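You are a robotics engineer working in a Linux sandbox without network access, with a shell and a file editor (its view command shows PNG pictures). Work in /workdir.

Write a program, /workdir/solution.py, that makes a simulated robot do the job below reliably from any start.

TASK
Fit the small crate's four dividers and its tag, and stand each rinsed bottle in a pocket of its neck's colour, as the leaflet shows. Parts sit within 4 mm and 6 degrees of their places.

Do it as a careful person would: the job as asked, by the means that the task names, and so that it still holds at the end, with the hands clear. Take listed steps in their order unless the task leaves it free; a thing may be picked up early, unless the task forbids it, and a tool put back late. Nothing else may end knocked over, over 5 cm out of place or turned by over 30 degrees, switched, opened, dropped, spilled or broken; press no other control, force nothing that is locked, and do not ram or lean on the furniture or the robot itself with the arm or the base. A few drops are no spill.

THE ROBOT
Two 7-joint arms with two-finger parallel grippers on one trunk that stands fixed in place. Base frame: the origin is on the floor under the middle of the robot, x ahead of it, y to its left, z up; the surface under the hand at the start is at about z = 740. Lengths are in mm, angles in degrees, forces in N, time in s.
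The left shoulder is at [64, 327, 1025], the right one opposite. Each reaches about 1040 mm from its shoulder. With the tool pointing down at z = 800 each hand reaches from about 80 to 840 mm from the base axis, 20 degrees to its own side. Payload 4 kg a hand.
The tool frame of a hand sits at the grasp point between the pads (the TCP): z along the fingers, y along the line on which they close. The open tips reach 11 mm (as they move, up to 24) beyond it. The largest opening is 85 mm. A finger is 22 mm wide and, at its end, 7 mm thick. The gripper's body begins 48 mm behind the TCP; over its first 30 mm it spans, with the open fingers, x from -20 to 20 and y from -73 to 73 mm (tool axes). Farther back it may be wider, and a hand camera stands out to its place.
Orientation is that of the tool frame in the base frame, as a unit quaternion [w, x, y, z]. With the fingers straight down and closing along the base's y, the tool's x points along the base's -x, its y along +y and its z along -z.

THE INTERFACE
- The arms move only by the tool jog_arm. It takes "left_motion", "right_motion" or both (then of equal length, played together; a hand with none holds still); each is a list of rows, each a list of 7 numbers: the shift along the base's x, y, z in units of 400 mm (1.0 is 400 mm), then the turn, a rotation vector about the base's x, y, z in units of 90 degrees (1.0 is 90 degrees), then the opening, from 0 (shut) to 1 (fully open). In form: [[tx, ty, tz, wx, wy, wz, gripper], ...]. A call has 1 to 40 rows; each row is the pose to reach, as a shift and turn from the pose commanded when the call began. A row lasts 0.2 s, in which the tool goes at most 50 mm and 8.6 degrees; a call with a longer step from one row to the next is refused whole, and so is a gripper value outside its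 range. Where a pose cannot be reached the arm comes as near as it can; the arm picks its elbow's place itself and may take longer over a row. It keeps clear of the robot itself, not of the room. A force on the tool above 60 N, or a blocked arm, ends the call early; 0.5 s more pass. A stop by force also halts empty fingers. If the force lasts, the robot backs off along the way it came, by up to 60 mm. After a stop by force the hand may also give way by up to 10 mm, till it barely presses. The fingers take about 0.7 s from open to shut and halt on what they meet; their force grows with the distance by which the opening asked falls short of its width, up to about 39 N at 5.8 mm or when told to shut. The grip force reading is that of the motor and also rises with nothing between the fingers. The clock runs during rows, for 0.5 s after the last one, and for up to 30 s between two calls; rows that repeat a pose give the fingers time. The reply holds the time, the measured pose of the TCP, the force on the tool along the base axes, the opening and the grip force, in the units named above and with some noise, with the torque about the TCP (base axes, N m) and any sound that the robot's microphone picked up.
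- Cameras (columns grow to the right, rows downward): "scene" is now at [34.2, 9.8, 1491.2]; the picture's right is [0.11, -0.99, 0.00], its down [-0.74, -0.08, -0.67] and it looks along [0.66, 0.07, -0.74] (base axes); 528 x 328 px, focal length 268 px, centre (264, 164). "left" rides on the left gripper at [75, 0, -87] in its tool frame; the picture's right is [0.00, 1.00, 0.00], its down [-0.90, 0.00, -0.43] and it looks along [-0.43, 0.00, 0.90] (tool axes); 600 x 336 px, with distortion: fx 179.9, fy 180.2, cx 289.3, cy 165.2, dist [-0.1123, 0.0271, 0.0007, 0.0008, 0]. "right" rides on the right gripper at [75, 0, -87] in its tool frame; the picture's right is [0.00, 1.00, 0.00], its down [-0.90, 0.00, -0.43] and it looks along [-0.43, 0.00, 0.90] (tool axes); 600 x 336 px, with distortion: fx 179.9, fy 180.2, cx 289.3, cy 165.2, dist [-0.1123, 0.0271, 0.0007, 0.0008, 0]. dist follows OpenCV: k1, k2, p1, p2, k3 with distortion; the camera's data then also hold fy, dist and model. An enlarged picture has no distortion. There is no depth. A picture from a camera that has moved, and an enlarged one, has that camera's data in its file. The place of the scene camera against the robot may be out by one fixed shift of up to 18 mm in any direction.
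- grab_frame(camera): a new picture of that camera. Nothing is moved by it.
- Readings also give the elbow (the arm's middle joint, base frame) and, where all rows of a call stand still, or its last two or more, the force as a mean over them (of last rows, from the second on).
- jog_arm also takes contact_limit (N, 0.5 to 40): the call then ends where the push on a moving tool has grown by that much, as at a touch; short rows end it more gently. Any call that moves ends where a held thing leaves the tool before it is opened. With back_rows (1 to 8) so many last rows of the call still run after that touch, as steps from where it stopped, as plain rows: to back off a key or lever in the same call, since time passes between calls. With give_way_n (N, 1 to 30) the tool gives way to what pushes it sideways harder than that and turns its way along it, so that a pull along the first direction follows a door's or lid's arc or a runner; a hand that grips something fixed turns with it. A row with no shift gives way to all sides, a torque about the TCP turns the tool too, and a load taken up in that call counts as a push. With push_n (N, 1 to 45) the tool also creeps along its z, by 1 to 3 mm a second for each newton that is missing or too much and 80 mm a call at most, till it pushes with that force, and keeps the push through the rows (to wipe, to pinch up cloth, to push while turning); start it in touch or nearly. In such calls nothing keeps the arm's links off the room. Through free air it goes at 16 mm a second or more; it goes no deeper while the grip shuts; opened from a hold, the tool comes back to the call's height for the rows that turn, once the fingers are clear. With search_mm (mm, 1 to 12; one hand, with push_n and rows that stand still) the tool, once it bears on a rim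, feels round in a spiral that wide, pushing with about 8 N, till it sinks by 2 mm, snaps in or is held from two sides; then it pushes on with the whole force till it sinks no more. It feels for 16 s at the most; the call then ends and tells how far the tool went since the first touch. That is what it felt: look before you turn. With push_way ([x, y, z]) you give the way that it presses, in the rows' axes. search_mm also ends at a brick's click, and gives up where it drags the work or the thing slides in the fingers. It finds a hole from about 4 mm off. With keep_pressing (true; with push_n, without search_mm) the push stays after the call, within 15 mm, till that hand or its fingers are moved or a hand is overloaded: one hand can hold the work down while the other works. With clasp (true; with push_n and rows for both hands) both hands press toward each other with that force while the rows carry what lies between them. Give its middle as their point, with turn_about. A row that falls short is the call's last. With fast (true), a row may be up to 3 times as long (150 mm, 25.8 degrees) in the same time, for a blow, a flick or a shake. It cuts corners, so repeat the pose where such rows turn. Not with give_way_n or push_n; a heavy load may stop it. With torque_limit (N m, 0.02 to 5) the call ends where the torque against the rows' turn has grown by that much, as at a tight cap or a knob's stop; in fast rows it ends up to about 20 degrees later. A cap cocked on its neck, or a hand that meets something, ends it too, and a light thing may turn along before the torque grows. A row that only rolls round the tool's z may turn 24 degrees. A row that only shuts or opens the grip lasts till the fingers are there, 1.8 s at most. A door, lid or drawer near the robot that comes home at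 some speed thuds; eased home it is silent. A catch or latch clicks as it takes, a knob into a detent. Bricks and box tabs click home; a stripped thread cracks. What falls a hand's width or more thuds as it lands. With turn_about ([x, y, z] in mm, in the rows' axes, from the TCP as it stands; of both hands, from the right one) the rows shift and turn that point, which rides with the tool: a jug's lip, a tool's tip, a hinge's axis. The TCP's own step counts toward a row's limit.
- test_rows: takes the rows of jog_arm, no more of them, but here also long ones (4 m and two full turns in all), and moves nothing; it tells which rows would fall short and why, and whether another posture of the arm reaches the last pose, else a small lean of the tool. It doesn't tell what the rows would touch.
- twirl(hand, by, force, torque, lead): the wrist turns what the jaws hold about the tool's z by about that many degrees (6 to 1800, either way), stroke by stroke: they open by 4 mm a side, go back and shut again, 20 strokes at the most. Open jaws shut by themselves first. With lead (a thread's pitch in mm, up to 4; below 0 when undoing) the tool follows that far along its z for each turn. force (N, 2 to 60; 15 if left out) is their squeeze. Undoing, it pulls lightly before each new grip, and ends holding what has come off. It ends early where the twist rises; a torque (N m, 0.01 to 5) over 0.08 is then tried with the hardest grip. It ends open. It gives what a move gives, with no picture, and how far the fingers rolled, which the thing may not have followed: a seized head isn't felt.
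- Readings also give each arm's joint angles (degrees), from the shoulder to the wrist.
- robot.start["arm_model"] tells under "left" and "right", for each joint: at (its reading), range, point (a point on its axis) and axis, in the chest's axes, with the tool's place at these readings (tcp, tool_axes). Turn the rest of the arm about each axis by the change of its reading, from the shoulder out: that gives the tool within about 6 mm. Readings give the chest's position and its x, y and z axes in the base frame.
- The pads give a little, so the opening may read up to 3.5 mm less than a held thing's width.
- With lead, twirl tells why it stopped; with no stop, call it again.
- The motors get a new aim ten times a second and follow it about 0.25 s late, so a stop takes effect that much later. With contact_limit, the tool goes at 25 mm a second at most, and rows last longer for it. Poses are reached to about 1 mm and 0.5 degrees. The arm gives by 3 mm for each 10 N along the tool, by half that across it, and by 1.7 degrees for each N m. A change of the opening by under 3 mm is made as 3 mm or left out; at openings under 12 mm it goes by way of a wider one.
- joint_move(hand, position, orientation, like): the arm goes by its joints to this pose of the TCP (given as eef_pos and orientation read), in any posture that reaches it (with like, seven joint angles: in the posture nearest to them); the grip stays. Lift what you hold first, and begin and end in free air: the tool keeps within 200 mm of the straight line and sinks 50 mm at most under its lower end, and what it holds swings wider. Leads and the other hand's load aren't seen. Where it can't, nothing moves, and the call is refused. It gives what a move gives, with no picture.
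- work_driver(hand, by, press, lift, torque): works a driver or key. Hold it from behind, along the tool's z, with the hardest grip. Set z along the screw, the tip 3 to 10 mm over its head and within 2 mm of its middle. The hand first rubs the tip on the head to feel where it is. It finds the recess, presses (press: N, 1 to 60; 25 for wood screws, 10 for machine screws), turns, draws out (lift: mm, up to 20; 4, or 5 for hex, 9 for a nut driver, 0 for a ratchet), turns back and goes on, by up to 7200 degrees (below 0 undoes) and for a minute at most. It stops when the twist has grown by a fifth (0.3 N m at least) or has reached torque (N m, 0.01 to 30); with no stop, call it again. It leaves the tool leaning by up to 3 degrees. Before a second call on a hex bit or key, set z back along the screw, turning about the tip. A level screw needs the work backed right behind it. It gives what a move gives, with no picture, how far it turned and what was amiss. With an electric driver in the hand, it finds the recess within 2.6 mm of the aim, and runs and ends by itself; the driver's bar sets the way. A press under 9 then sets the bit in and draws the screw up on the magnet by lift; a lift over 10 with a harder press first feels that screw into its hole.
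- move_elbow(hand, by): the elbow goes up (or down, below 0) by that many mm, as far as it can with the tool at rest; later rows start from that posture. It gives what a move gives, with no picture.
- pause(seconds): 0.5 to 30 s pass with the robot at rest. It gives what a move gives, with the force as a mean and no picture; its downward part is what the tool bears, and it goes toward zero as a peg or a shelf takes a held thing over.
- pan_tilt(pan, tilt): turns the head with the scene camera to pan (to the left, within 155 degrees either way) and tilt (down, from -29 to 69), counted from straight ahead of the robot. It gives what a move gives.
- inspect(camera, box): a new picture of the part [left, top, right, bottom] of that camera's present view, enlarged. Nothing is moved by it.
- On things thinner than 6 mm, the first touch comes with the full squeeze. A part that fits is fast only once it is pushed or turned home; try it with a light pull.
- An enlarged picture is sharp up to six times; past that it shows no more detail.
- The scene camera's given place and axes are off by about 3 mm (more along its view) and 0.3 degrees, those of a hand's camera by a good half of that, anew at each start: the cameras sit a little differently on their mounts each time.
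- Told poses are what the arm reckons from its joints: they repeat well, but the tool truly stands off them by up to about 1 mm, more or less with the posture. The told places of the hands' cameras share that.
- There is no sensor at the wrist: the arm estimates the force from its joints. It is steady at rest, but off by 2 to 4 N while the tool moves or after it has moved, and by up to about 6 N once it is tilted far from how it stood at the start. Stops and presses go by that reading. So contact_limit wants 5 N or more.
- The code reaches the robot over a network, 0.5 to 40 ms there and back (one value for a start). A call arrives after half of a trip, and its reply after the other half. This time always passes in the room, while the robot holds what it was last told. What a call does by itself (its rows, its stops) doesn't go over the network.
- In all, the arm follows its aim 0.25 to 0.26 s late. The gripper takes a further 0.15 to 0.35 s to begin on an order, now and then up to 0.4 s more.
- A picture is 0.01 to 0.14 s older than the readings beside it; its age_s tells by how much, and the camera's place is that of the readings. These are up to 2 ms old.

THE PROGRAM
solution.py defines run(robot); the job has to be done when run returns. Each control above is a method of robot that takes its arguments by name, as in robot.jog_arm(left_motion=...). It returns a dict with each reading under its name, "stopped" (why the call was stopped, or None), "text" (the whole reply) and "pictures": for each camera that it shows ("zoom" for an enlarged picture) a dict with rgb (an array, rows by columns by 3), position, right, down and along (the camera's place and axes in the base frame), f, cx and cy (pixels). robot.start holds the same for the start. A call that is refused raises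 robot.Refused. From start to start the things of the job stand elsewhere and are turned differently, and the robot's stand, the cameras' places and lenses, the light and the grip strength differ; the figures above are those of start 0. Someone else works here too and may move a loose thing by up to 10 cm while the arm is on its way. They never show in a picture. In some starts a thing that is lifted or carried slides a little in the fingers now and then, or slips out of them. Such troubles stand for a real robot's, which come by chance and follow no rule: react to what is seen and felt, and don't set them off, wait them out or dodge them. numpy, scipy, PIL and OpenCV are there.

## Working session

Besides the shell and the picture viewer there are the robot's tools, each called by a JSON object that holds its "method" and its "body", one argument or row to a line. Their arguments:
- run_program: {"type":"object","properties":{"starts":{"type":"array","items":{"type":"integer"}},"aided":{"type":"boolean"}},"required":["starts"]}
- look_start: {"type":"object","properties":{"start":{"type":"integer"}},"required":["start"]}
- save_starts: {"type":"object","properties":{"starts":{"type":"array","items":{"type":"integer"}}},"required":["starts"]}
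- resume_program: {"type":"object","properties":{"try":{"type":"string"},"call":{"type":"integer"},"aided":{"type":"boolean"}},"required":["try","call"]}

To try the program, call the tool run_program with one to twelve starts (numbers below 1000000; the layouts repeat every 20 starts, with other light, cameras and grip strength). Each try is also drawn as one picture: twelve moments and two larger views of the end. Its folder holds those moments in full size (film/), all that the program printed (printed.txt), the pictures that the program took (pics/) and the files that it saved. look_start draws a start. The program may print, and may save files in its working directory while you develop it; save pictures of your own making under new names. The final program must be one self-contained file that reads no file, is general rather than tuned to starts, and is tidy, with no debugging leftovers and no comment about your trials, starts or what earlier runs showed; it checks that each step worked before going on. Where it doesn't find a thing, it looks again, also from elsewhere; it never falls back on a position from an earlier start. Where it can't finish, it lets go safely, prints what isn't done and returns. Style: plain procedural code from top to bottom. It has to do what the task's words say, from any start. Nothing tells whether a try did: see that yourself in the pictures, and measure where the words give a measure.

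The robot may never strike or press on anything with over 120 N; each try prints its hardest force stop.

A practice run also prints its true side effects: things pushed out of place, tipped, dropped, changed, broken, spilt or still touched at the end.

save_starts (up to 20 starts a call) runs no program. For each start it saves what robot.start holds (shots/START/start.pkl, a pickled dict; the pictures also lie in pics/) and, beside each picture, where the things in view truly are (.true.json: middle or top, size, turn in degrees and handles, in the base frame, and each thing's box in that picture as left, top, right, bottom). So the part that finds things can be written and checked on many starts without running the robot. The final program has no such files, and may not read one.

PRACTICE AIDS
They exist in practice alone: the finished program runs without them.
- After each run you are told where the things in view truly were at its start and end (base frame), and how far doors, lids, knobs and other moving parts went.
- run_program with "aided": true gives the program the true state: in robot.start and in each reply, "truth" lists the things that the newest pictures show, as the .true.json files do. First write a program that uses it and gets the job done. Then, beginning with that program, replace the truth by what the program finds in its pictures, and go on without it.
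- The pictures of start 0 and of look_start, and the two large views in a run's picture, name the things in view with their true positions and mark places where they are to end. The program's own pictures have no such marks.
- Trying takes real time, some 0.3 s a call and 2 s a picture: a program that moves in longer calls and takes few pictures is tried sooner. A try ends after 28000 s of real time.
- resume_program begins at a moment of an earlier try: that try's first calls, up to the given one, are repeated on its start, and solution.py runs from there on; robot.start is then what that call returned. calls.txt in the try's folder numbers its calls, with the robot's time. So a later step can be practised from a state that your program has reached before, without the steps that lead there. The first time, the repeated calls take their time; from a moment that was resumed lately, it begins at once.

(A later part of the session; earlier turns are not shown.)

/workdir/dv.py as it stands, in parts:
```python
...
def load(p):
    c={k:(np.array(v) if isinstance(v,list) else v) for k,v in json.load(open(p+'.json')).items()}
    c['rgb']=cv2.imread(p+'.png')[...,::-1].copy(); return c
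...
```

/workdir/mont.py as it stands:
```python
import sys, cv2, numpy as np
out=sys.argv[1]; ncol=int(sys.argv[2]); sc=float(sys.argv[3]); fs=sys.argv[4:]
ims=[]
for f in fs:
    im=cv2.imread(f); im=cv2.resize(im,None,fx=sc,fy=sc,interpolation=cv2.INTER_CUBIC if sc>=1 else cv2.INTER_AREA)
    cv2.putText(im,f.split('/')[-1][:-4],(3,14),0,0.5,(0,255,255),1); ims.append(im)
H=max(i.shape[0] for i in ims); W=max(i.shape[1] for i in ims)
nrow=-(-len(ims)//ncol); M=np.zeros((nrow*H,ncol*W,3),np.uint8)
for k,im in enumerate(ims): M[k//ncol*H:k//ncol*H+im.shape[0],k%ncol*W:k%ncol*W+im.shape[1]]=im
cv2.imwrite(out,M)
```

View /workdir/v/all_scene.png

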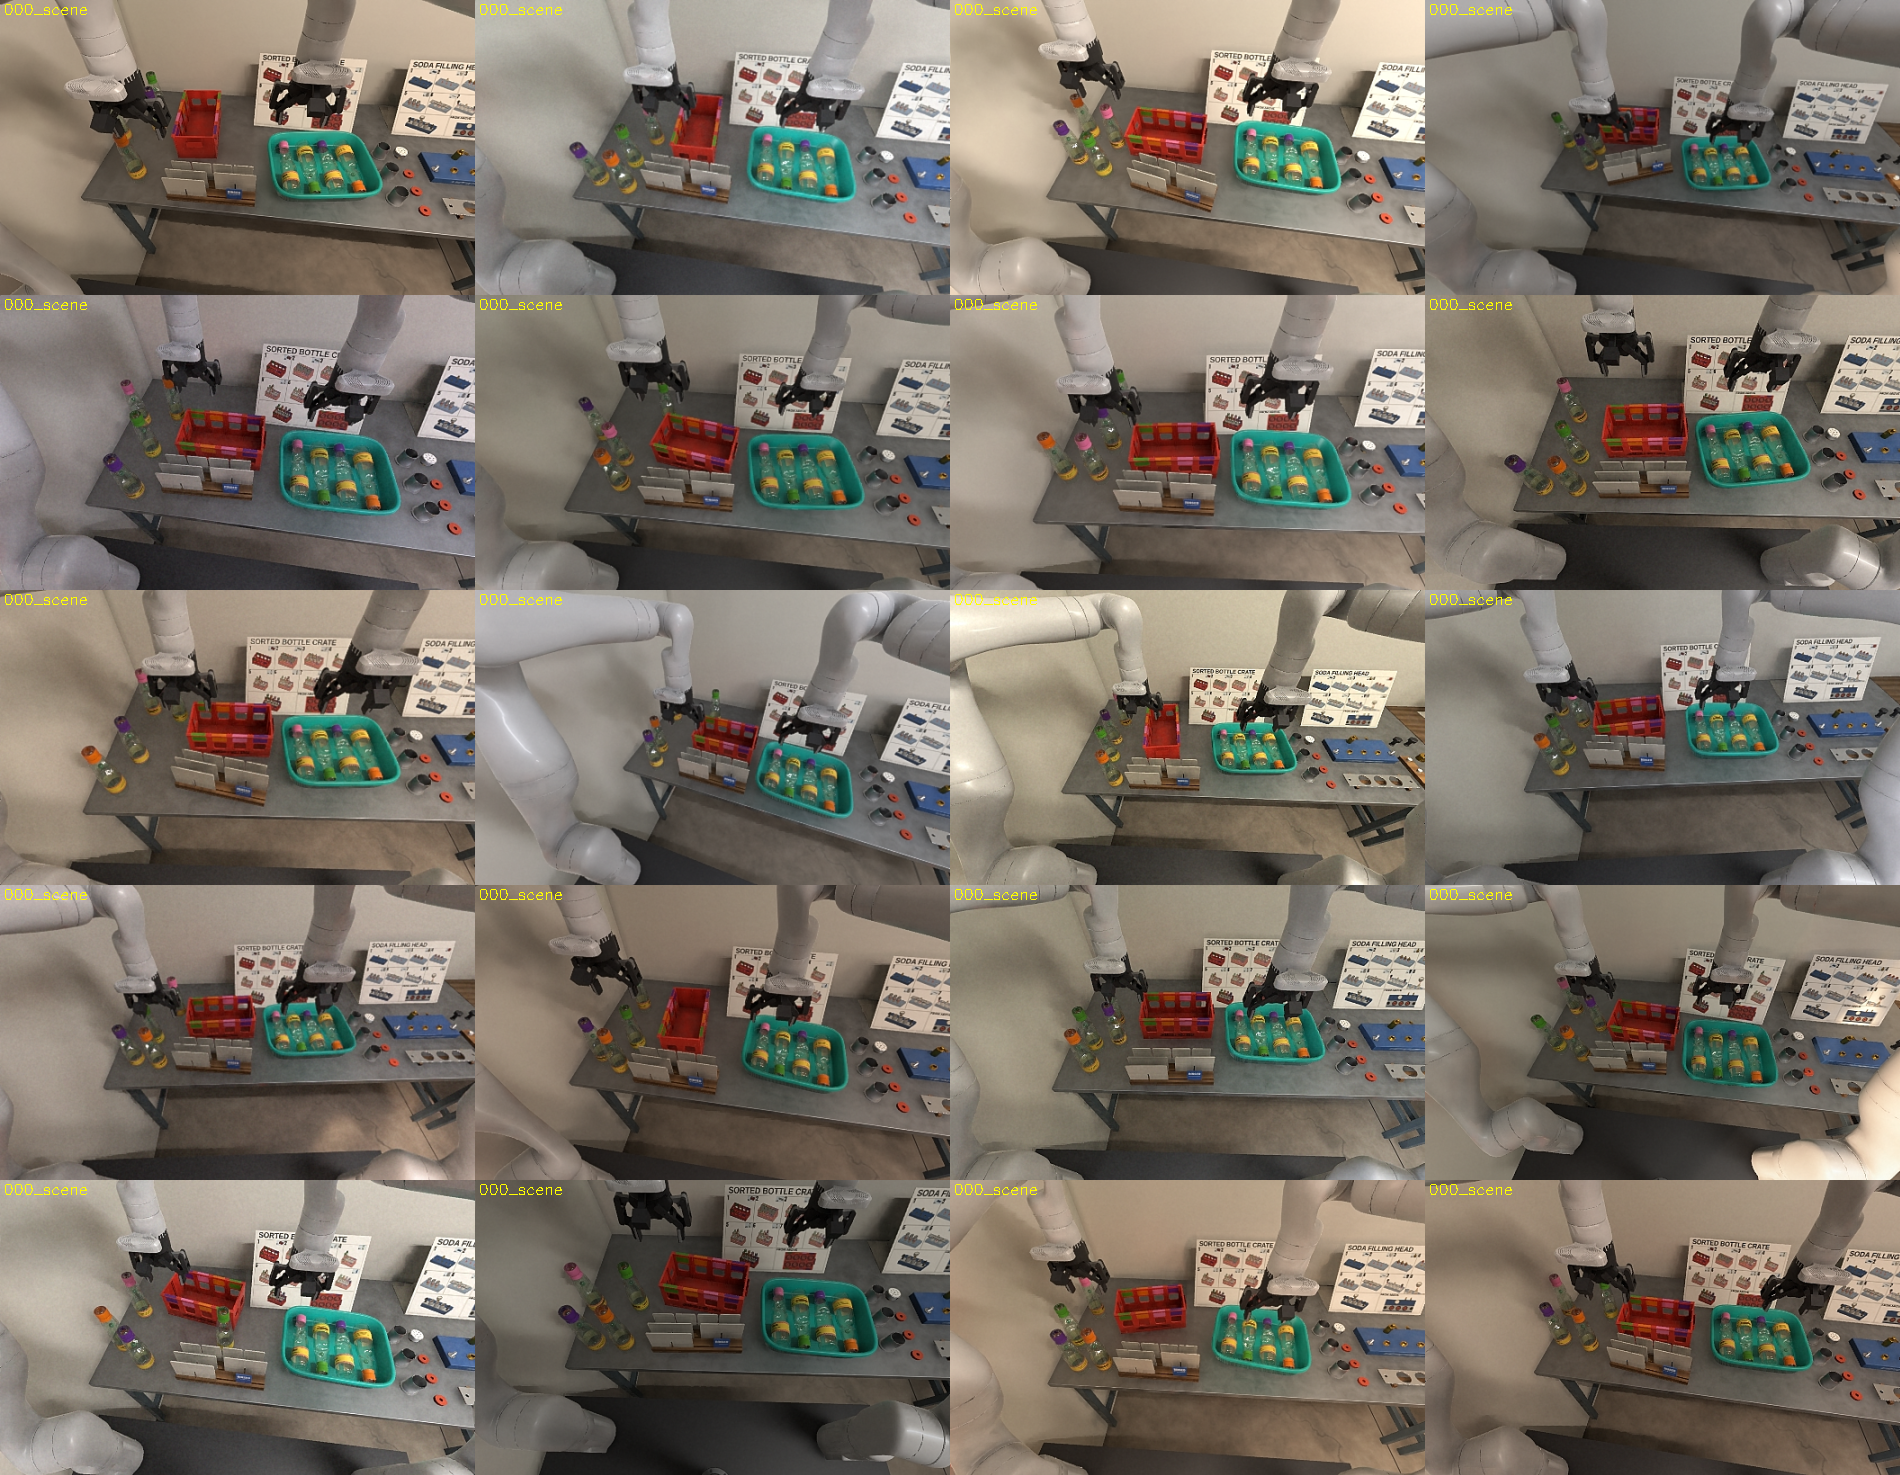

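```bash
cd /workdir && sed -n 55,200p solution.py; cat runs/006_start7/printed.txt | head -120
```

```text
    z=np.array(z,float)/np.linalg.norm(z); x=np.array(x,float); x=x-z*(x@z); x/=np.linalg.norm(x); return np.stack([x,np.cross(z,x),z],1)
def run(robot):
    init(robot)
    FWD=Rz(180)@DOWN; ez=np.array([0,0,1.])
    jm('right',[420,-400,1120],FWD,[0,20,0,80,0,80,0])
    robot.pan_tilt(pan=10,tilt=40)
    P=np.array([450,-30,1100.]); v=np.array([428,0,-376.])
    jm('left',P,frame([0,-1,0],np.cross(v,[0,-1,0])*-1),[0,20,0,120,60,60,0])
    R=S['left'][1]; print(R)
    for k,g in ((0,1),(90,1),(90,0.45),(90,0)):
        go('left',R=R@Rz(k),g=g,hold=4); weigh('left'); c=grab('scene'); zoom('scene',c,P+[0,90,0],2.5)
    jm('left',[332,67,1000],FWD@Rz(90),[50,20,0,80,0,80,50])
    robot.pan_tilt(pan=5,tilt=58)
    C=np.array([489,67,0.]); ex=Rz(-87)[:,0]; ey=Rz(-87)[:,1]; C=C-4.5*ex
    sg=1
    def tool(yaw): return frame(-ez,Rz(yaw)[:,0])
    print(S['left'][1])
    Y=0 if S['left'][1][1,0]<0 else 180
    G=np.array([332,67,0.])
    go('left',G+900*ez,tool(-89+Y),0.3,hold=3); weigh('left'); c=grab('left'); zoom('left',c,G+858*ez,2)
    go('left',G+858*ez,contact_limit=8); go('left',g=0,hold=2); weigh('left')
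    go('left',G+985*ez); weigh('left'); c=truth('left',['long']);  zoom('left',c,G+960*ez,3)
    go('left',C+985*ez,tool(-87+Y),hold=2); weigh('left'); c=truth('left',['long','small c']); c=truth('scene',[]); zoom('scene',c,C+880*ez,2.5)
    go('left',C+850*ez,contact_limit=8); weigh('left'); c=truth('left',['long','small c'])
    go('left',g=0.3,hold=2); go('left',C+950*ez); c=truth('left',['long','small c'])
    G=np.array([299,-13,0.]); d=Rz(-89)[:,0]*30
    go('left',G+d+900*ez,tool(-89+Y),0.3,hold=3)
    go('left',G+d+858*ez,contact_limit=8); go('left',g=0,hold=2); weigh('left')
    go('left',G+d+985*ez); weigh('left'); c=truth('left',['short'])
    a=90 if Y==0 else -90
    d=Rz(-87+a)[:,0]*30
    go('left',C+d+69*ex+985*ez,tool(-87+Y+a),hold=2); c=truth('left',['short'])
    go('left',C+d+69*ex+850*ez,contact_limit=8); weigh('left'); c=truth('left',['long','short','small c'])
    go('left',g=0.3,hold=2); go('left',C+950*ez); c=truth('left',['long','short','small c']);zoom('left',c,C+69*ex+860*ez,3)
    go('left',[420,250,1120],FWD)
    # tag by its edges, right hand
    G=np.array([265,-14,815.]); R=Rz(1)@Ry(-20)@FWD
    go('right',G-R[:,2]*250,R,0.8); go('right',G-R[:,2]*60,hold=2); c=grab('right'); zoom('right',c,G,3)
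    go('right',G,contact_limit=8); weigh('right'); go('right',g=0,hold=3); weigh('right')
    go('right',G+150*ez); weigh('right'); c=truth('right',['crate tag']); zoom('right',c,G+130*ez,2)
    H=C+146.3*ex; R=Rz(93)@Ry(-20)@FWD
    go('right',[300,-100,965]); go('right',H+940*ez+40*ex,R,hold=2); c=truth('right',['crate tag','small c']); zoom('right',c,H+840*ez,3)
    go('right',H+920*ez,hold=2); c=truth('right',['crate tag','small c']); zoom('right',c,H+840*ez,3)
    go('right',H+850*ez,contact_limit=6); weigh('right'); c=truth('right',['crate tag','small c']); zoom('right',c,H+840*ez,2)
    go('right',g=0.8,hold=2); go('right',H+950*ez+100*ex,hold=2); c=truth('right',['crate tag','small c']); zoom('right',c,H+840*ez,2)
    go('right',H+900*ez+130*ex,Rz(93)@Ry(-65)@FWD,hold=2); c=truth('right',['crate tag','small c']); zoom('right',c,H+830*ez,2.5)
JM right t 7.1 None cmd [ 420 -400 1120] got [419.6, -400.1, 1120.0] F [-0.1, -1.0, 0.0] q [-12.8, 7.1, -1.8, 85.2, 0.2, 87.6, 11.1] el [109.8, -347.0, 1442.0]
JM left t 13.1 stopped (left hand): the arm was blocked; the commanded pose is now the measured one cmd [ 450.  -30. 1100.] got [403.6, -133.0, 1069.2] F [-1.0, 2.7, -1.0] q [-16.1, 54.6, -72.6, 99.5, -28.7, 30.4, 88.4] el [384.1, 434.1, 1272.8]
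[[ 0.65999455 -0.75127039  0.        ]
 [ 0.          0.         -1.        ]
 [ 0.75127039  0.65999455  0.        ]]
left t 14.6 cmd [ 450.  -30. 1100.] got [403.6, -133.0, 1069.2] F [-1.1, 2.8, -0.8] M [-0.08, 0.14, 0.42] open 85.1 q [-16.1, 54.7, -72.6, 99.5, -28.7, 30.4, 88.4]
  force [-0.9, 2.8, -0.8] moment [-0.07, 0.14, 0.39] open 85.1 grip 0.2 pose [403.6, -133.0, 1069.2] [-0.476, -0.542, 0.611, -0.326]
zoom 2.50 times; it has an f, cx and cy of its own 603.5 233.0 115.0 (328, 528, 3)
left t 19.9 cmd [ 450.  -30. 1100.] got [403.8, -132.9, 1069.6] F [-2.0, 2.2, 2.5] M [0.28, 0.09, 0.36] open 85.1 q [-11.5, 44.6, -72.4, 129.2, 3.9, -35.8, 128.6]
  force [-1.9, 2.0, 2.7] moment [0.31, 0.1, 0.36] open 85.1 grip 0.1 pose [403.8, -132.9, 1069.5] [0.096, -0.152, 0.769, -0.614]
zoom 2.50 times; it has an f, cx and cy of its own 603.5 233.0 115.0 (328, 528, 3)
left t 23.8 cmd [ 450.  -30. 1100.] got [403.8, -132.9, 1069.5] F [-1.8, 2.1, 2.5] M [0.3, 0.09, 0.35] open 38.0 q [-11.5, 44.6, -72.4, 129.2, 3.9, -35.8, 128.6]
  force [-1.9, 2.0, 2.5] moment [0.3, 0.09, 0.35] open 38.0 grip 0.2 pose [403.8, -132.9, 1069.5] [0.096, -0.152, 0.769, -0.614]
zoom 2.50 times; it has an f, cx and cy of its own 603.5 233.0 115.0 (328, 528, 3)
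left t 27.5 cmd [ 450.  -30. 1100.] got [403.8, -132.9, 1069.5] F [-2.1, 2.1, 2.5] M [0.29, 0.08, 0.38] open 0.0 q [-11.5, 44.6, -72.4, 129.2, 3.9, -35.8, 128.6]
  force [-2.0, 1.9, 2.7] moment [0.32, 0.1, 0.37] open 0.0 grip 34.5 pose [403.8, -132.9, 1069.5] [0.096, -0.152, 0.769, -0.614]
zoom 2.50 times; it has an f, cx and cy of its own 603.5 233.0 115.0 (328, 528, 3)
JM left t 34.9 None cmd [ 332   67 1000] got [331.7, 66.8, 1000.1] F [1.6, -1.3, -0.3] q [28.7, 13.4, -18.8, 100.9, 4.7, 66.3, 41.0] el [145.8, 289.0, 1435.0]
[[ 9.9579925e-17 -1.0000000e+00  0.0000000e+00]
 [-1.0000000e+00 -9.9579925e-17  0.0000000e+00]
 [ 0.0000000e+00  0.0000000e+00 -1.0000000e+00]]
left t 37.9 cmd [332.  67. 900.] got [332.0, 67.3, 899.8] F [-0.7, -0.7, 1.2] M [0.06, -0.04, 0.14] open 25.8 q [31.9, 21.2, -15.5, 111.4, 7.4, 48.4, 37.8]
  force [-0.5, -0.4, 1.2] moment [0.03, -0.02, 0.14] open 25.8 grip 0.1 pose [332.0, 67.3, 899.8] [0.001, 0.712, -0.702, -0.001]
zoom 1.79 times; it has an f, cx and cy of its own 322.8 299.9 137.9 (332, 600, 3)
left t 41.7 cmd [332.  67. 858.] got [332.0, 67.0, 858.0] F [-0.1, -0.8, 2.3] M [0.14, 0.05, 0.21] open 25.8 q [33.0, 25.7, -14.5, 114.6, 9.4, 40.9, 35.9]
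left t 43.4 cmd [332.  67. 858.] got [332.0, 67.1, 858.0] F [-0.3, -0.4, 2.5] M [0.09, 0.03, 0.23] open 3.0 q [33.0, 25.7, -14.4, 114.6, 9.4, 40.9, 35.8]
  force [-0.4, -0.6, 2.5] moment [0.13, 0.04, 0.23] open 2.7 grip 38.4 pose [332.0, 67.1, 858.0] [0.0, 0.713, -0.702, -0.001]
left t 46.4 cmd [332.  67. 985.] got [331.7, 67.4, 985.6] F [0.4, 0.5, -0.8] M [-0.08, 0.12, 0.03] open 2.7 q [29.8, 14.3, -17.4, 102.5, 4.7, 64.0, 40.4]
  force [0.5, 0.5, -1.0] moment [-0.06, 0.13, 0.03] open 2.7 grip 38.3 pose [331.8, 67.3, 985.4] [0.0, 0.713, -0.702, -0.001]
    long divider [332.0, 68.0, 923.0] -89.0 0 [868.0, 979.0]
zoom 2.82 times; it has an f, cx and cy of its own 507.0 300.5 91.3 (332, 600, 3)
left t 49.7 cmd [488.8  71.5 985. ] got [489.0, 71.4, 984.8] F [-0.8, 0.6, 0.0] M [-0.22, -0.03, -0.07] open 2.7 q [22.9, 29.7, -13.4, 79.2, 7.2, 72.0, 50.0]
  force [-0.7, 0.5, 0.0] moment [-0.2, -0.03, -0.07] open 2.7 grip 37.9 pose [488.7, 71.4, 984.9] [-0.002, 0.726, -0.688, -0.001]
    small crate [489.0, 67.0, 800.0] -87.0 0 [740.0, 860.0]
    long divider [489.0, 72.0, 923.0] -87.0 0 [867.0, 978.0]
zoom 2.50 times; it has an f, cx and cy of its own 603.5 283.3 230.5 (328, 528, 3)
STOPPED stopped in row 4 (left hand): the force on the tool changed by as much as was asked; the commanded pose now lies on the row's line, as far along as the tool got
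left t 57.2 cmd [488.8  71.5 850. ] got [489.4, 71.1, 862.9] F [-0.6, 0.0, 1.9] M [-0.28, 0.04, 0.2] open 2.7 q [24.0, 37.3, -11.2, 90.3, 8.6, 53.2, 48.8]
  force [-0.8, -0.2, 1.6] moment [-0.23, 0.05, 0.18] open 2.7 grip 37.8 pose [489.3, 71.3, 862.9] [-0.001, 0.726, -0.688, 0.0]
    small crate [489.0, 67.0, 800.0] -87.0 0 [740.0, 860.0]
    long divider [489.0, 72.0, 801.0] -87.0 0 [746.0, 856.0]
left t 60.3 cmd [489.4  71.1 862.9] got [489.3, 71.3, 862.9] F [-0.6, -0.2, 1.7] M [-0.14, 0.04, 0.19] open 25.8 q [24.0, 37.3, -11.2, 90.3, 8.6, 53.2, 48.8]
left t 61.5 cmd [488.8  71.5 950. ] got [487.9, 71.9, 950.5] F [0.0, 0.1, -1.3] M [0.0, -0.01, -0.01] open 25.8 q [23.2, 31.1, -12.6, 83.4, 7.1, 66.2, 50.0]
    small crate [489.0, 67.0, 800.0] -87.0 0 [740.0, 860.0]
    long divider [489.0, 72.0, 801.0] -87.0 0 [746.0, 856.0]
left t 63.9 cmd [299.5 -43.  900. ] got [298.7, -42.6, 899.8] F [0.3, -1.2, 1.2] M [0.22, -0.02, 0.07] open 25.8 q [46.4, 28.4, -15.6, 99.5, 9.3, 53.5, 23.1]
left t 66.1 cmd [299.5 -43.  858. ] got [298.7, -42.5, 857.7] F [-1.6, -0.2, 1.6] M [0.06, -0.23, 0.21] open 25.8 q [47.2, 32.2, -14.7, 102.5, 10.8, 46.9, 21.8]
left t 67.8 cmd [299.5 -43.  858. ] got [298.7, -42.5, 857.9] F [-1.3, -0.3, 1.6] M [0.06, -0.25, 0.22] open 2.7 q [47.2, 32.1, -14.7, 102.5, 10.8, 46.8, 21.7]
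  force [-1.3, -0.2, 1.6] moment [0.05, -0.26, 0.22] open 2.7 grip 37.5 pose [298.7, -42.5, 857.9] [-0.002, 0.714, -0.7, 0.0]
left t 71.4 cmd [299.5 -43.  985. ] got [299.6, -42.8, 983.9] F [-0.1, 0.1, 0.0] M [-0.05, -0.08, 0.01] open 2.7 q [45.0, 22.7, -17.4, 90.9, 7.3, 67.6, 25.0]
  force [-0.1, 0.0, 0.0] moment [-0.04, -0.08, 0.01] open 2.7 grip 37.0 pose [299.7, -42.9, 984.1] [0.0, 0.714, -0.7, -0.001]
    short divider [296.0, 147.0, 803.0] -89.0 0 [748.0, 858.0]
    short divider [299.0, -14.0, 929.0] -89.0 0 [874.0, 984.0]
    short divider [262.0, 146.0, 803.0] -89.0 0 [748.0, 858.0]
left t 77.0 cmd [522.3   4.2 985. ] got [521.9, 4.2, 985.1] F [0.2, -0.3, -1.3] M [0.02, -0.12, -0.05] open 2.7 q [39.2, 37.5, 8.3, 64.3, -5.3, 78.4, -34.3]
    short divider [296.0, 147.0, 803.0] -89.0 0 [748.0, 858.0]
    short divider [493.0, 3.0, 930.0] 3.0 0 [875.0, 985.0]
    short divider [262.0, 146.0, 803.0] -89.0 0 [748.0, 858.0]
STOPPED stopped in row 4 (left hand): the force on the tool changed by as much as was asked; the commanded pose now lies on the row's line, as far along as the tool got
left t 83.2 cmd [522.3   4.2 850. ] got [522.6, 4.2, 855.9] F [-0.6, 0.6, 1.6] M [-0.18, -0.03, 0.21] open 2.7 q [38.8, 44.4, 7.2, 76.3, -6.1, 59.6, -33.4]
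  force [-0.3, 0.6, 1.3] moment [-0.17, -0.03, 0.19] open 2.7 grip 37.7 pose [521.8, 4.2, 856.0] [0.002, 1.0, 0.025, 0.0]
    small crate [489.0, 67.0, 800.0] -87.0 0 [740.0, 860.0]
    long divider [489.0, 72.0, 801.0] -87.0 0 [746.0, 856.0]
    short divider [296.0, 147.0, 803.0] -89.0 0 [748.0, 858.0]
    short divider [492.0, 2.0, 801.0] 3.0 0 [746.0, 856.0]
    short divider [262.0, 146.0, 803.0] -89.0 0 [748.0, 858.0]
left t 86.3 cmd [522.6   4.2 855.9] got [521.8, 4.2, 856.0] F [-0.2, 0.5, 1.1] M [-0.16, -0.05, 0.19] open 25.8 q [38.9, 44.3, 7.2, 76.5, -6.0, 59.5, -33.5]
left t 87.8 cmd [488.8  71.5 950. ] got [487.9, 72.0, 950.4] F [-0.8, 0.1, 0.2] M [0.03, -0.03, -0.05] open 25.8 q [35.6, 30.2, 7.7, 84.1, -4.4, 65.9, -30.1]
    small crate [488.0, 74.0, 800.0] -87.0 0 [740.0, 860.0]
    long divider [487.0, 78.0, 801.0] -87.0 0 [746.0, 856.0]
    short divider [296.0, 147.0, 803.0] -89.0 0 [748.0, 858.0]
    short divider [490.0, 9.0, 801.0] 3.0 0 [746.0, 856.0]
    short divider [262.0, 146.0, 803.0] -89.0 0 [748.0, 858.0]
zoom 2.70 times; it has an f, cx and cy of its own 485.5 105.5 192.7 (332, 600, 3)
left t 89.8 cmd [ 420.  250. 1120.] got [419.0, 250.2, 1119.9] F [0.6, 0.5, 0.9] M [-0.17, 0.1, -0.04] open 25.8 q [22.4, 6.8, 11.5, 85.6, -1.2, 87.3, -11.2]
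right t 93.5 cmd [ 179.5  -15.5 1049.9] got [179.5, -14.0, 1049.8] F [1.1, 0.7, 0.0] M [-0.04, -0.01, 0.12] open 68.4 q [-26.0, -14.5, -95.8, 105.4, 5.0, 66.2, -71.8]
right t 95.4 cmd [244.5 -14.4 871.4] got [244.2, -13.6, 871.3] F [1.0, -0.2, -2.3] M [-0.11, -0.14, 0.19] open 68.4 q [-64.9, -30.5, -121.6, 123.8, -15.9, 29.9, -48.8]
zoom 2.83 times; it has an f, cx and cy of its own 509.8 296.0 151.3 (332, 600, 3)
right t 98.6 cmd [265. -14. 815.] got [264.4, -12.9, 814.6] F [-0.6, 0.7, -0.4] M [-0.07, -0.18, 0.12] open 68.4 q [-77.7, -36.2, -133.6, 126.3, -23.7, 18.6, -41.4]
  force [-0.6, 0.4, -0.5] moment [-0.05, -0.2, 0.11] open 68.4 grip 0.0 pose [264.5, -12.9, 814.5] [-0.001, 0.984, 0.008, 0.176]
right t 102.0 cmd [265. -14. 815.] got [264.5, -12.9, 814.7] F [-0.6, 0.5, -0.5] M [-0.06, -0.19, 0.12] open 50.2 q [-77.7, -36.3, -133.6, 126.3, -23.7, 18.7, -41.4]
  force [-0.6, 0.4, -0.4] moment [-0.06, -0.18, 0.11] open 50.2 grip 42.0 pose [264.5, -12.9, 814.7] [-0.001, 0.984, 0.008, 0.176]
right t 104.9 cmd [265. -14. 965.] got [264.2, -13.6, 964.7] F [0.3, -0.8, -1.8] M [0.15, -0.14, 0.04] open 50.2 q [-57.8, -21.2, -111.3, 114.1, -4.4, 46.3, -53.0]
  force [0.6, -1.1, -1.0] moment [0.2, -0.1, 0.06] open 50.2 grip 42.5 pose [264.4, -13.6, 964.5] [-0.001, 0.985, 0.009, 0.174]
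    crate tag [265.0, -14.0, 935.0] -89.0 0 [898.0, 973.0]
zoom 1.78 times; it has an f, cx and cy of its own 321.0 297.7 89.3 (332, 600, 3)
right t 107.6 cmd [ 300. -100.  965.] got [299.4, -99.4, 964.0] F [-0.1, -0.7, -1.6] M [0.13, -0.03, 0.12] open 50.2 q [-54.0, -10.7, -100.8, 123.8, 6.2, 40.5, -51.4]
right t 111.7 cmd [ 498.5 -114.6  940. ] got [498.2, -113.7, 939.6] F [-0.2, 0.2, -2.1] M [-0.05, -0.08, -0.04] open 50.2 q [-146.9, -30.3, -146.6, 94.7, -40.5, 65.4, 108.9]
    small crate [488.0, 74.0, 800.0] -87.0 0 [740.0, 860.0]
    crate tag [498.0, -114.0, 910.0] 3.0 0 [873.0, 948.0]
zoom 2.82 times; it has an f, cx and cy of its own 508.0 300.8 212.0 (332, 600, 3)
right t 113.0 cmd [496.4 -74.6 920. ] got [495.7, -73.8, 919.3] F [0.1, 0.8, -1.4] M [-0.07, -0.2, 0.1] open 50.2 q [-142.7, -32.9, -147.0, 94.7, -43.0, 62.1, 106.4]
    small crate [488.0, 74.0, 800.0] -87.0 0 [740.0, 860.0]
    crate tag [496.0, -74.0, 890.0] 3.0 0 [852.0, 927.0]
zoom 2.82 times; it has an f, cx and cy of its own 507.0 299.9 97.6 (332, 600, 3)
STOPPED stopped in row 1 (right hand): the force on the tool changed by as much as was asked; the commanded pose now lies on the row's line, as far along as the tool got
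right t 114.5 cmd [496.4 -74.6 850. ] got [496.8, -73.5, 909.0] F [-1.0, 0.6, -1.5] M [-0.14, -0.23, 0.04] open 50.2 q [-142.6, -33.9, -146.9, 95.3, -44.1, 61.1, 107.7]
  force [-0.1, 1.1, -2.5] moment [-0.09, -0.11, 0.08] open 50.2 grip 42.7 pose [495.9, -73.6, 908.9] [-0.125, 0.678, 0.714, 0.12]
    small crate [488.0, 74.0, 800.0] -87.0 0 [740.0, 860.0]
    crate tag [496.0, -74.0, 880.0] 3.0 0 [842.0, 917.0]
zoom 1.79 times; it has an f, cx and cy of its own 321.9 300.9 115.2 (332, 600, 3)
right t 117.8 cmd [496.8 -73.5 909. ] got [495.9, -73.6, 908.9] F [0.0, 1.1, -2.6] M [-0.1, -0.1, 0.09] open 68.8 q [-142.6, -33.8, -146.9, 95.5, -44.2, 61.1, 107.8]
right t 119.4 cmd [ 501.7 -174.5  950. ] got [501.3, -174.5, 950.2] F [1.3, -0.5, -3.1] M [0.22, 0.27, 0.04] open 68.8 q [-149.9, -30.1, -139.7, 95.2, -41.5, 70.6, 117.4]
    small crate [488.0, 74.0, 800.0] -87.0 0 [740.0, 860.0]
    crate tag [497.0, -159.0, 778.0] 1.0 151 [744.0, 811.0]
zoom 1.75 times; it has an f, cx and cy of its own 315.6 301.6 298.1 (332, 600, 3)
right t 121.5 cmd [ 503.2 -204.4  900. ] got [502.8, -204.7, 900.1] F [-1.4, -0.1, -3.7] M [0.72, 0.0, -0.27] open 68.8 q [-175.4, -57.2, -137.0, 98.0, -74.2, 108.5, 162.0]
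    small crate [488.0, 74.0, 800.0] -87.0 0 [740.0, 860.0]
    crate tag [497.0, -159.0, 778.0] 1.0 151 [744.0, 811.0]
zoom 2.31 times; it has an f, cx and cy of its own 415.0 298.7 211.3 (332, 600, 3)
```

```bash
cd /workdir && cat > lay.py <<'E'
import json,glob,pickle,numpy as np
def things(i):
    out={}
    for f in sorted(glob.glob(f'shots/{i}/pics/*.true.json')):
        for t in json.load(open(f))['things']:
            out[(t['name'],tuple(t['centre']))]=t
    return list(out.values())
if __name__=='__main__':
  for i in range(20):
    T=things(i); s=f'{i:2d} '
    g=lambda n:[t for t in T if t['name']==n]
    for n,l in (('small crate','C'),('divider rack','R'),('small tub','T'),('leaflet','L')):
        for t in g(n)[:1]: s+=f"{l}({t['centre'][0]:.0f},{t['centre'][1]:.0f},{t['yaw']:.0f}) "
    for t in T:
        if 'bottle' in t['name'] and t['tilt']<10: s+=f"{t['name'][:2]}({t['centre'][0]:.0f},{t['centre'][1]:.0f}) "
    print(s)
  st=pickle.load(open('shots/0/start.pkl','rb')); print(st.keys()); print(st['arm_model']['left']); print(st['text'])
E
python3 lay.py
```

```text
 0 C(759,243,-175) R(476,143,-89) T(608,-231,-82) gr(847,444) or(507,419) pi(675,543) pu(746,417) 
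 1 C(639,139,1) R(404,139,-94) T(532,-253,-93) gr(461,354) or(356,345) pi(577,305) pu(371,453) 
 2 C(595,151,-92) R(396,101,-101) T(567,-290,-93) gr(424,366) or(590,477) pi(553,354) pu(459,470) 
 3 C(778,255,-87) R(535,170,-69) T(598,-209,-82) gr(641,549) or(612,385) pi(737,480) pu(520,393) 
 4 C(528,128,-90) R(377,157,-88) T(463,-257,-89) gr(465,379) or(648,339) pi(598,467) pu(307,382) 
 5 C(520,119,-100) T(461,-258,-86) L(774,-224,-89) gr(678,265) or(352,365) pi(450,383) pu(556,507) 
 6 C(547,58,-87) R(386,78,-92) T(502,-315,-93) gr(780,279) or(463,424) pi(463,316) pu(593,297) 
 7 C(489,67,-87) R(298,67,-89) T(434,-303,-83) gr(390,302) or(273,287) pi(573,347) pu(273,398) 
 8 C(604,35,-91) R(410,62,-102) T(535,-330,-88) gr(691,245) or(384,401) pi(725,361) pu(494,354) 
 9 C(679,171,-90) R(494,175,-90) T(589,-192,-94) gr(837,278) or(550,463) pi(790,499) pu(465,442) 
10 C(658,140,-174) R(425,106,-90) T(593,-287,-88) gr(519,360) or(401,313) pi(755,361) pu(620,375) 
11 C(694,102,-84) R(519,110,-95) T(636,-322,-92) gr(563,355) or(472,362) pi(711,321) pu(788,434) 
12 C(702,43,-88) R(501,73,-96) T(640,-328,-89) gr(612,324) or(491,290) pi(777,250) pu(505,381) 
13 C(669,218,3) R(432,209,-91) T(584,-207,-97) gr(543,394) or(431,416) pi(762,445) pu(467,497) 
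14 C(671,57,-88) R(426,68,-89) T(606,-322,-92) gr(532,378) or(435,367) pi(658,317) pu(559,289) 
15 C(528,134,-94) R(359,174,-86) T(440,-221,-90) gr(392,497) or(359,377) pi(602,497) pu(514,348) 
16 C(630,214,79) R(346,103,-91) T(479,-283,-94) gr(443,102) or(403,462) pi(557,445) pu(342,365) 
17 C(559,43,-100) T(446,-330,-94) L(782,-222,-90) gr(489,282) or(335,304) pi(480,434) pu(330,397) 
18 C(706,203,-79) T(583,-251,-99) gr(535,478) or(433,346) pi(705,459) pu(422,437) 
19 C(617,112,-90) R(447,113,-97) T(612,-287,-90) gr(660,328) or(484,361) pi(648,518) pu(495,477) 
dict_keys(['stopped', 'text', 'time', 'left_eef_pos', 'left_orientation', 'left_contact_force', 'left_moment', 'left_opening', 'left_grasp_force', 'left_joint angles', 'left_elbow', 'right_eef_pos', 'right_orientation', 'right_contact_force', 'right_moment', 'right_opening', 'right_grasp_force', 'right_joint angles', 'right_elbow', 'chest position', 'chest axes', 'head pan, tilt', 'pictures', 'arm_model'])
{'at': [124.43, -31.2, 73.17, 93.01, 29.97, 95.91, 129.42], 'range': [[-175.0, 175.0], [-126.0, 126.0], [-175.0, 175.0], [2.0, 145.0], [-175.0, 175.0], [-117.0, 117.0], [-175.0, 175.0]], 'point': [[60.0, 330.0, -128.4], [64.4, 327.0, 0.0], [131.3, 413.3, 179.9], [188.5, 499.9, 363.0], [316.0, 336.8, 388.1], [382.9, 255.5, 399.2], [383.1, 255.2, 231.7]], 'axis': [[0.0, 0.0, -1.0], [0.8248, -0.5654, 0.0], [0.2929, 0.4273, 0.8553], [0.7017, 0.5116, -0.4959], [0.6332, -0.7668, 0.1049], [0.771, 0.6368, 0.0011], [0.002, -0.0008, -1.0]], 'slides': [False, False, False, False, False, False, False], 'tcp': [383.4, 255.1, 89.7], 'tool_axes': [[-1.0, -0.0024, -0.002], [-0.0024, 1.0, -0.0008], [0.002, -0.0008, -1.0]]}
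time: 0.0
left_eef_pos: [383.5, 255.1, 1114.5]
left_orientation: [0.001, -0.001, 1.0, 0.0]
left_contact_force: [0.0, 0.0, 0.0]
left_moment: [0.0, 0.0, 0.0]
left_opening: 85.1
left_grasp_force: 0.1
left_joint angles: [124.4, -31.2, 73.2, 93.0, 30.0, 95.9, 129.4]
left_elbow: [188.2, 500.2, 1388.0]
right_eef_pos: [450.9, -90.5, 1122.7]
right_orientation: [0.0, 0.001, 1.0, 0.0]
right_contact_force: [0.0, 0.0, 0.0]
right_moment: [0.0, 0.0, 0.0]
right_opening: 85.1
right_grasp_force: 0.1
right_joint angles: [19.5, 21.4, -19.2, 67.1, 6.9, 92.6, 142.8]
right_elbow: [205.1, -285.0, 1416.8]
chest position: [0.1, -0.1, 1024.8]
chest axes: [[1.0, 0.0, 0.0], [0.0, 1.0, 0.0], [0.0, 0.0, 1.0]]
head pan, tilt: [6.1, 48.1]
```

```bash
cd /workdir && sed -n '/^def run/,$p' runs/005_start0/solution.py | head -30; grep -n "open\|crate" runs/005_start0/printed.txt | cut -c1-200 | head -24; cat runs/006_start7/pics/029_zoom.json; echo; cat runs/006_start7/pics/028_left.json; echo; head -c 1500 runs/006_start7/calls.txt
```

```text
def run(robot):
    init(robot); S['truth']=robot.start['truth']
    FWD=Rz(180)@DOWN; ez=np.array([0,0,1.])
    jm('left',[480,200,1100],FWD,[20,20,0,80,0,80,0])
    C=np.array([759,243,0.]); ex=Rz(-175)[:,0]; ey=Rz(-175)[:,1]; C=C-4.5*ex
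    # crate by its near end wall
    R=Rz(5+90)@FWD; G=C+141*ex+30*ey
    go('left',G+930*ez,R,0.4,hold=3); weigh('left')
    go('left',G+858*ez,contact_limit=8); go('left',g=0,hold=3); weigh('left')
    go('left',G+863*ez); weigh('left'); truth('scene',['small crate'])
    go('left',G+863*ez+70*ex); weigh('left'); truth('scene',['small crate'])
    go('left',G+858*ez+70*ex);go('left',g=0.4,hold=3); go('left',G+950*ez+70*ex); truth('scene',['small crate'])
    # tag by its edges
    G=np.array([444,63,0.]); R=Rz(1)@Ry(-20)@FWD
    go('left',G+[0,0,1000],R,0.8,hold=2)
    # bottle
    B=np.array([507,419,0.])
    go('left',B+[0,-50,1100],FWD,0.8); go('left',B+1030*ez,hold=3); weigh('left')
    c=truth('left',['orange']); zoom('left',c,B+968*ez,3)
    go('left',B+950*ez,contact_limit=8); c=truth('left',[]); go('left',g=0,hold=3); weigh('left')
    go('left',B+980*ez); weigh('left'); c=truth('left',['orange']); zoom('left',c,B+980*ez,2)
    c=truth('scene',['orange']); zoom('scene',c,B+900*ez,3)
    go('left',B+[-40,-60,980]); weigh('left')
    go('left',B+[-40,-60,945],contact_limit=6); weigh('left');go('left',g=0.8,hold=3); go('left',B+[-40,-60,1050]); truth('scene',['orange'])
    # lying bottle
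    B=np.array([599,-194,772.]); R=Rz(8)@FWD; ax=Rz(8)[:,0]
    jm('right',B+[-60,0,250],R,[10,20,0,80,0,80,0]); go('right',g=0.8,hold=2)
    c=truth('right',[]); zoom('right',c,B,1.7)
    go('right',B+[-75,0,120],hold=2); c=truth('right',[]); zoom('right',c,B,1.2)
    go('right',B+ax*15+[0,0,70]);weigh('right'); go('right',B+ax*15+[0,0,3],contact_limit=8); c=truth('right',[]); go('right',g=0,hold=3); weigh('right')
2:left t 11.5 cmd [625.6 201.2 930. ] got [625.8, 201.2, 929.6] F [-2.7, -0.3, 1.7] M [0.0, -0.54, 0.2] open 33.4 q [27.5, 43.7, 30.1, 67.2, -20.8, 74.1, -93.9]
3:  force [-2.8, -0.3, 1.7] moment [0.0, -0.54, 0.2] open 33.4 grip 0.1
4:left t 16.4 cmd [625.6 201.2 858. ] got [625.7, 201.2, 858.0] F [-2.8, -0.3, 0.7] M [-0.02, -0.32, 0.15] open 33.4 q [27.3, 47.9, 28.5, 73.1, -22.8, 64.4, -92.1]
5:left t 18.4 cmd [625.6 201.2 858. ] got [625.5, 201.4, 857.6] F [-2.7, -0.6, 1.4] M [0.23, -0.05, 0.35] open 14.4 q [27.4, 47.9, 28.5, 73.1, -22.8, 64.4, -92.3]
6:  force [-2.5, -0.1, 1.4] moment [0.06, -0.16, 0.2] open 14.4 grip 38.5
7:left t 20.6 cmd [625.6 201.2 863. ] got [625.2, 201.6, 860.7] F [-0.7, 0.5, -2.7] M [0.0, 0.28, -0.02] open 14.4 q [27.2, 47.9, 28.5, 72.5, -22.6, 65.4, -92.2]
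8:  force [-1.7, -1.2, -2.0] moment [0.16, 0.06, 0.17] open 14.4 grip 38.6
9:    small crate [763.0, 243.0, 802.0] -175.0 1
10:left t 23.1 cmd [555.9 195.1 863. ] got [555.9, 195.2, 863.0] F [-1.0, 0.4, -2.1] M [-0.25, 0.35, 0.07] open 14.4 q [32.0, 40.2, 28.7, 88.2, -21.9, 57.8, -92.0]
11:  force [-1.4, -1.0, -2.1] moment [-0.05, 0.38, 0.16] open 14.4 grip 38.6
12:    small crate [692.0, 236.0, 803.0] -175.0 1
13:left t 25.4 cmd [555.9 195.1 858. ] got [556.3, 194.6, 858.6] F [-3.0, -0.8, -0.6] M [-0.12, -0.15, 0.15] open 14.4 q [32.7, 40.2, 28.9, 89.2, -21.8, 56.0, -92.3]
14:left t 27.2 cmd [555.9 195.1 858. ] got [555.9, 194.7, 858.1] F [-1.5, -1.5, 1.7] M [0.26, -0.21, 0.03] open 33.8 q [32.4, 40.4, 28.8, 88.8, -21.8, 56.6, -92.3]
15:left t 28.3 cmd [555.9 195.1 950. ] got [555.8, 195.4, 950.3] F [-1.7, -1.1, 0.4] M [0.2, -0.17, 0.04] open 33.8 q [33.6, 34.1, 31.2, 81.4, -17.9, 69.6, -95.5]
16:    small crate [694.0, 236.0, 800.0] -175.0 0
17:left t 31.7 cmd [ 444.   63. 1000.] got [443.8, 63.3, 1000.1] F [-1.0, -0.3, 2.3] M [0.01, 0.07, 0.23] open 68.0 q [54.6, 14.6, 13.5, 102.4, 13.5, 49.5, -50.4]
18:left t 34.8 cmd [ 507.  369. 1100.] got [507.4, 368.4, 1100.0] F [-2.3, -1.7, 1.7] M [0.2, -0.33, 0.14] open 68.0 q [12.6, 19.2, 26.3, 74.7, -8.3, 87.9, 12.8]
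19:left t 37.3 cmd [ 507.  419. 1030.] got [507.1, 418.4, 1029.6] F [-3.9, -0.3, 0.4] M [0.04, -0.49, 0.19] open 68.0 q [6.7, 21.8, 26.4, 84.1, -9.7, 76.2, 20.5]
20:  force [-3.8, -0.4, 0.5] moment [0.04, -0.48, 0.19] open 68.0 grip 0.1
24:left t 42.6 cmd [507. 419. 950.] got [507.2, 419.1, 949.8] F [-3.5, 1.6, 2.6] M [-0.32, -0.41, 0.21] open 68.0 q [6.8, 26.0, 26.6, 93.7, -12.6, 63.2, 23.3]
25:left t 44.6 cmd [507. 419. 950.] got [507.1, 419.2, 949.9] F [-3.8, 2.1, 2.7] M [-0.42, -0.48, 0.26] open 37.6 q [6.7, 26.0, 26.5, 93.7, -12.7, 63.3, 23.4]
26:  force [-3.8, 2.1, 2.7] moment [-0.44, -0.48, 0.27] open 37.6 grip 38.5
27:left t 46.9 cmd [507. 419. 980.] got [507.2, 419.0, 980.1] F [-1.9, 0.4, -2.7] M [-0.08, -0.28, 0.07] open 37.6 q [7.0, 24.2, 26.9, 90.3, -11.4, 68.2, 22.3]
28:  force [-2.5, 0.5, -3.4] moment [-0.07, -0.4, 0.07] open 37.6 grip 38.0
{"position": [333.5, -7.5, 987.6], "right": [-0.9999, -0.0152, 0.0003], "down": [-0.0136, 0.9026, 0.4303], "along": [-0.0069, 0.4303, -0.9027], "f": 322.8, "cx": 299.9, "cy": 137.9, "age_s": 0.105}
{"position": [333.5, -7.5, 987.6], "right": [-0.9999, -0.0152, 0.0003], "down": [-0.0136, 0.9026, 0.4303], "along": [-0.0069, 0.4303, -0.9027], "f": 179.9, "cx": 289.3, "cy": 165.2, "fy": 180.2, "dist": [-0.1123, 0.0271, 0.0007, 0.0008, 0], "model": "radial", "age_s": 0.119}
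1 7.1 s joint_move
2 8.4 s pan_tilt
3 13.1 s joint_move
4 14.6 s jog_arm
5 16.1 s pause
6 16.1 s grab_frame
7 16.2 s inspect
8 19.9 s jog_arm
9 21.4 s pause
10 21.4 s grab_frame
11 21.5 s inspect
12 23.8 s jog_arm
13 25.3 s pause
14 25.4 s grab_frame
15 25.4 s inspect
16 27.5 s jog_arm
17 29.0 s pause
18 29.1 s grab_frame
19 29.1 s inspect
20 34.9 s joint_move
21 36.2 s pan_tilt
22 37.9 s jog_arm
23 39.4 s pause
24 39.4 s grab_frame
25 39.5 s inspect
26 41.7 s jog_arm
27 43.4 s jog_arm
28 44.9 s pause
29 46.4 s jog_arm
30 47.9 s pause
31 47.9 s grab_frame
32 48.0 s inspect
33 49.7 s jog_arm
34 51.2 s pause
35 51.2 s grab_frame
36 51.3 s grab_frame
37 51.3 s inspect
38 57.2 s jog_arm
39 58.7 s pause
40 58.7 s grab_frame
41 60.3 s jog_arm
42 61.5 s jog_arm
43 61.6 s grab_frame
44 63.9 s jog_arm
45 66.1 s jog_arm
46 67.8 s jog_arm
47 69.3 s pause
48 71.4 s jog_arm
49 72.9 s pause
50 73.0 s grab_frame
51 77.0 s jog_arm
52 77.1 s grab_frame
53 83.2 s jog_arm
54 84.8 s pause
55 84.8 s grab_frame
56 86.3 s jog_arm
57 87.8 s jog_arm
58 87.8 s grab_frame
59 87.8 s inspect
60 89.8 s jog_arm
61 93.5 s jog_arm
62 95.4 s jog_arm
63 95.5 s grab_frame
64 95.5 s inspect
65 98.6 s jog_arm
66 100.1 s pause
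67 102.0 s jog_arm
68 103.5 s pause
69 104.9 s jog_arm
70 106.4 s pause
71 106.4 s grab_frame
72 106.4 s inspect
73 107.6 s jog_arm
74 111.7 s jog_arm
75 111.7 s grab_frame
76 111.7 s inspect
77 113.0 s jog_arm
78 113.1 s grab_frame
79 113.1 s inspect
80 114.5 s jog_arm
81 116.0 s pause
82 1
```

```bash
cd /workdir && python3 mont.py v/m.png 3 1.0 runs/006_start7/pics/0{28_left,29_zoom,37_left,38_zoom,41_left,47_left,66_left,69_left,70_zoom}.png runs/006_start7/pics/0{76_right,77_zoom,85_right,86_zoom,93_right,94_zoom}.png
```

```text
(no output)
```

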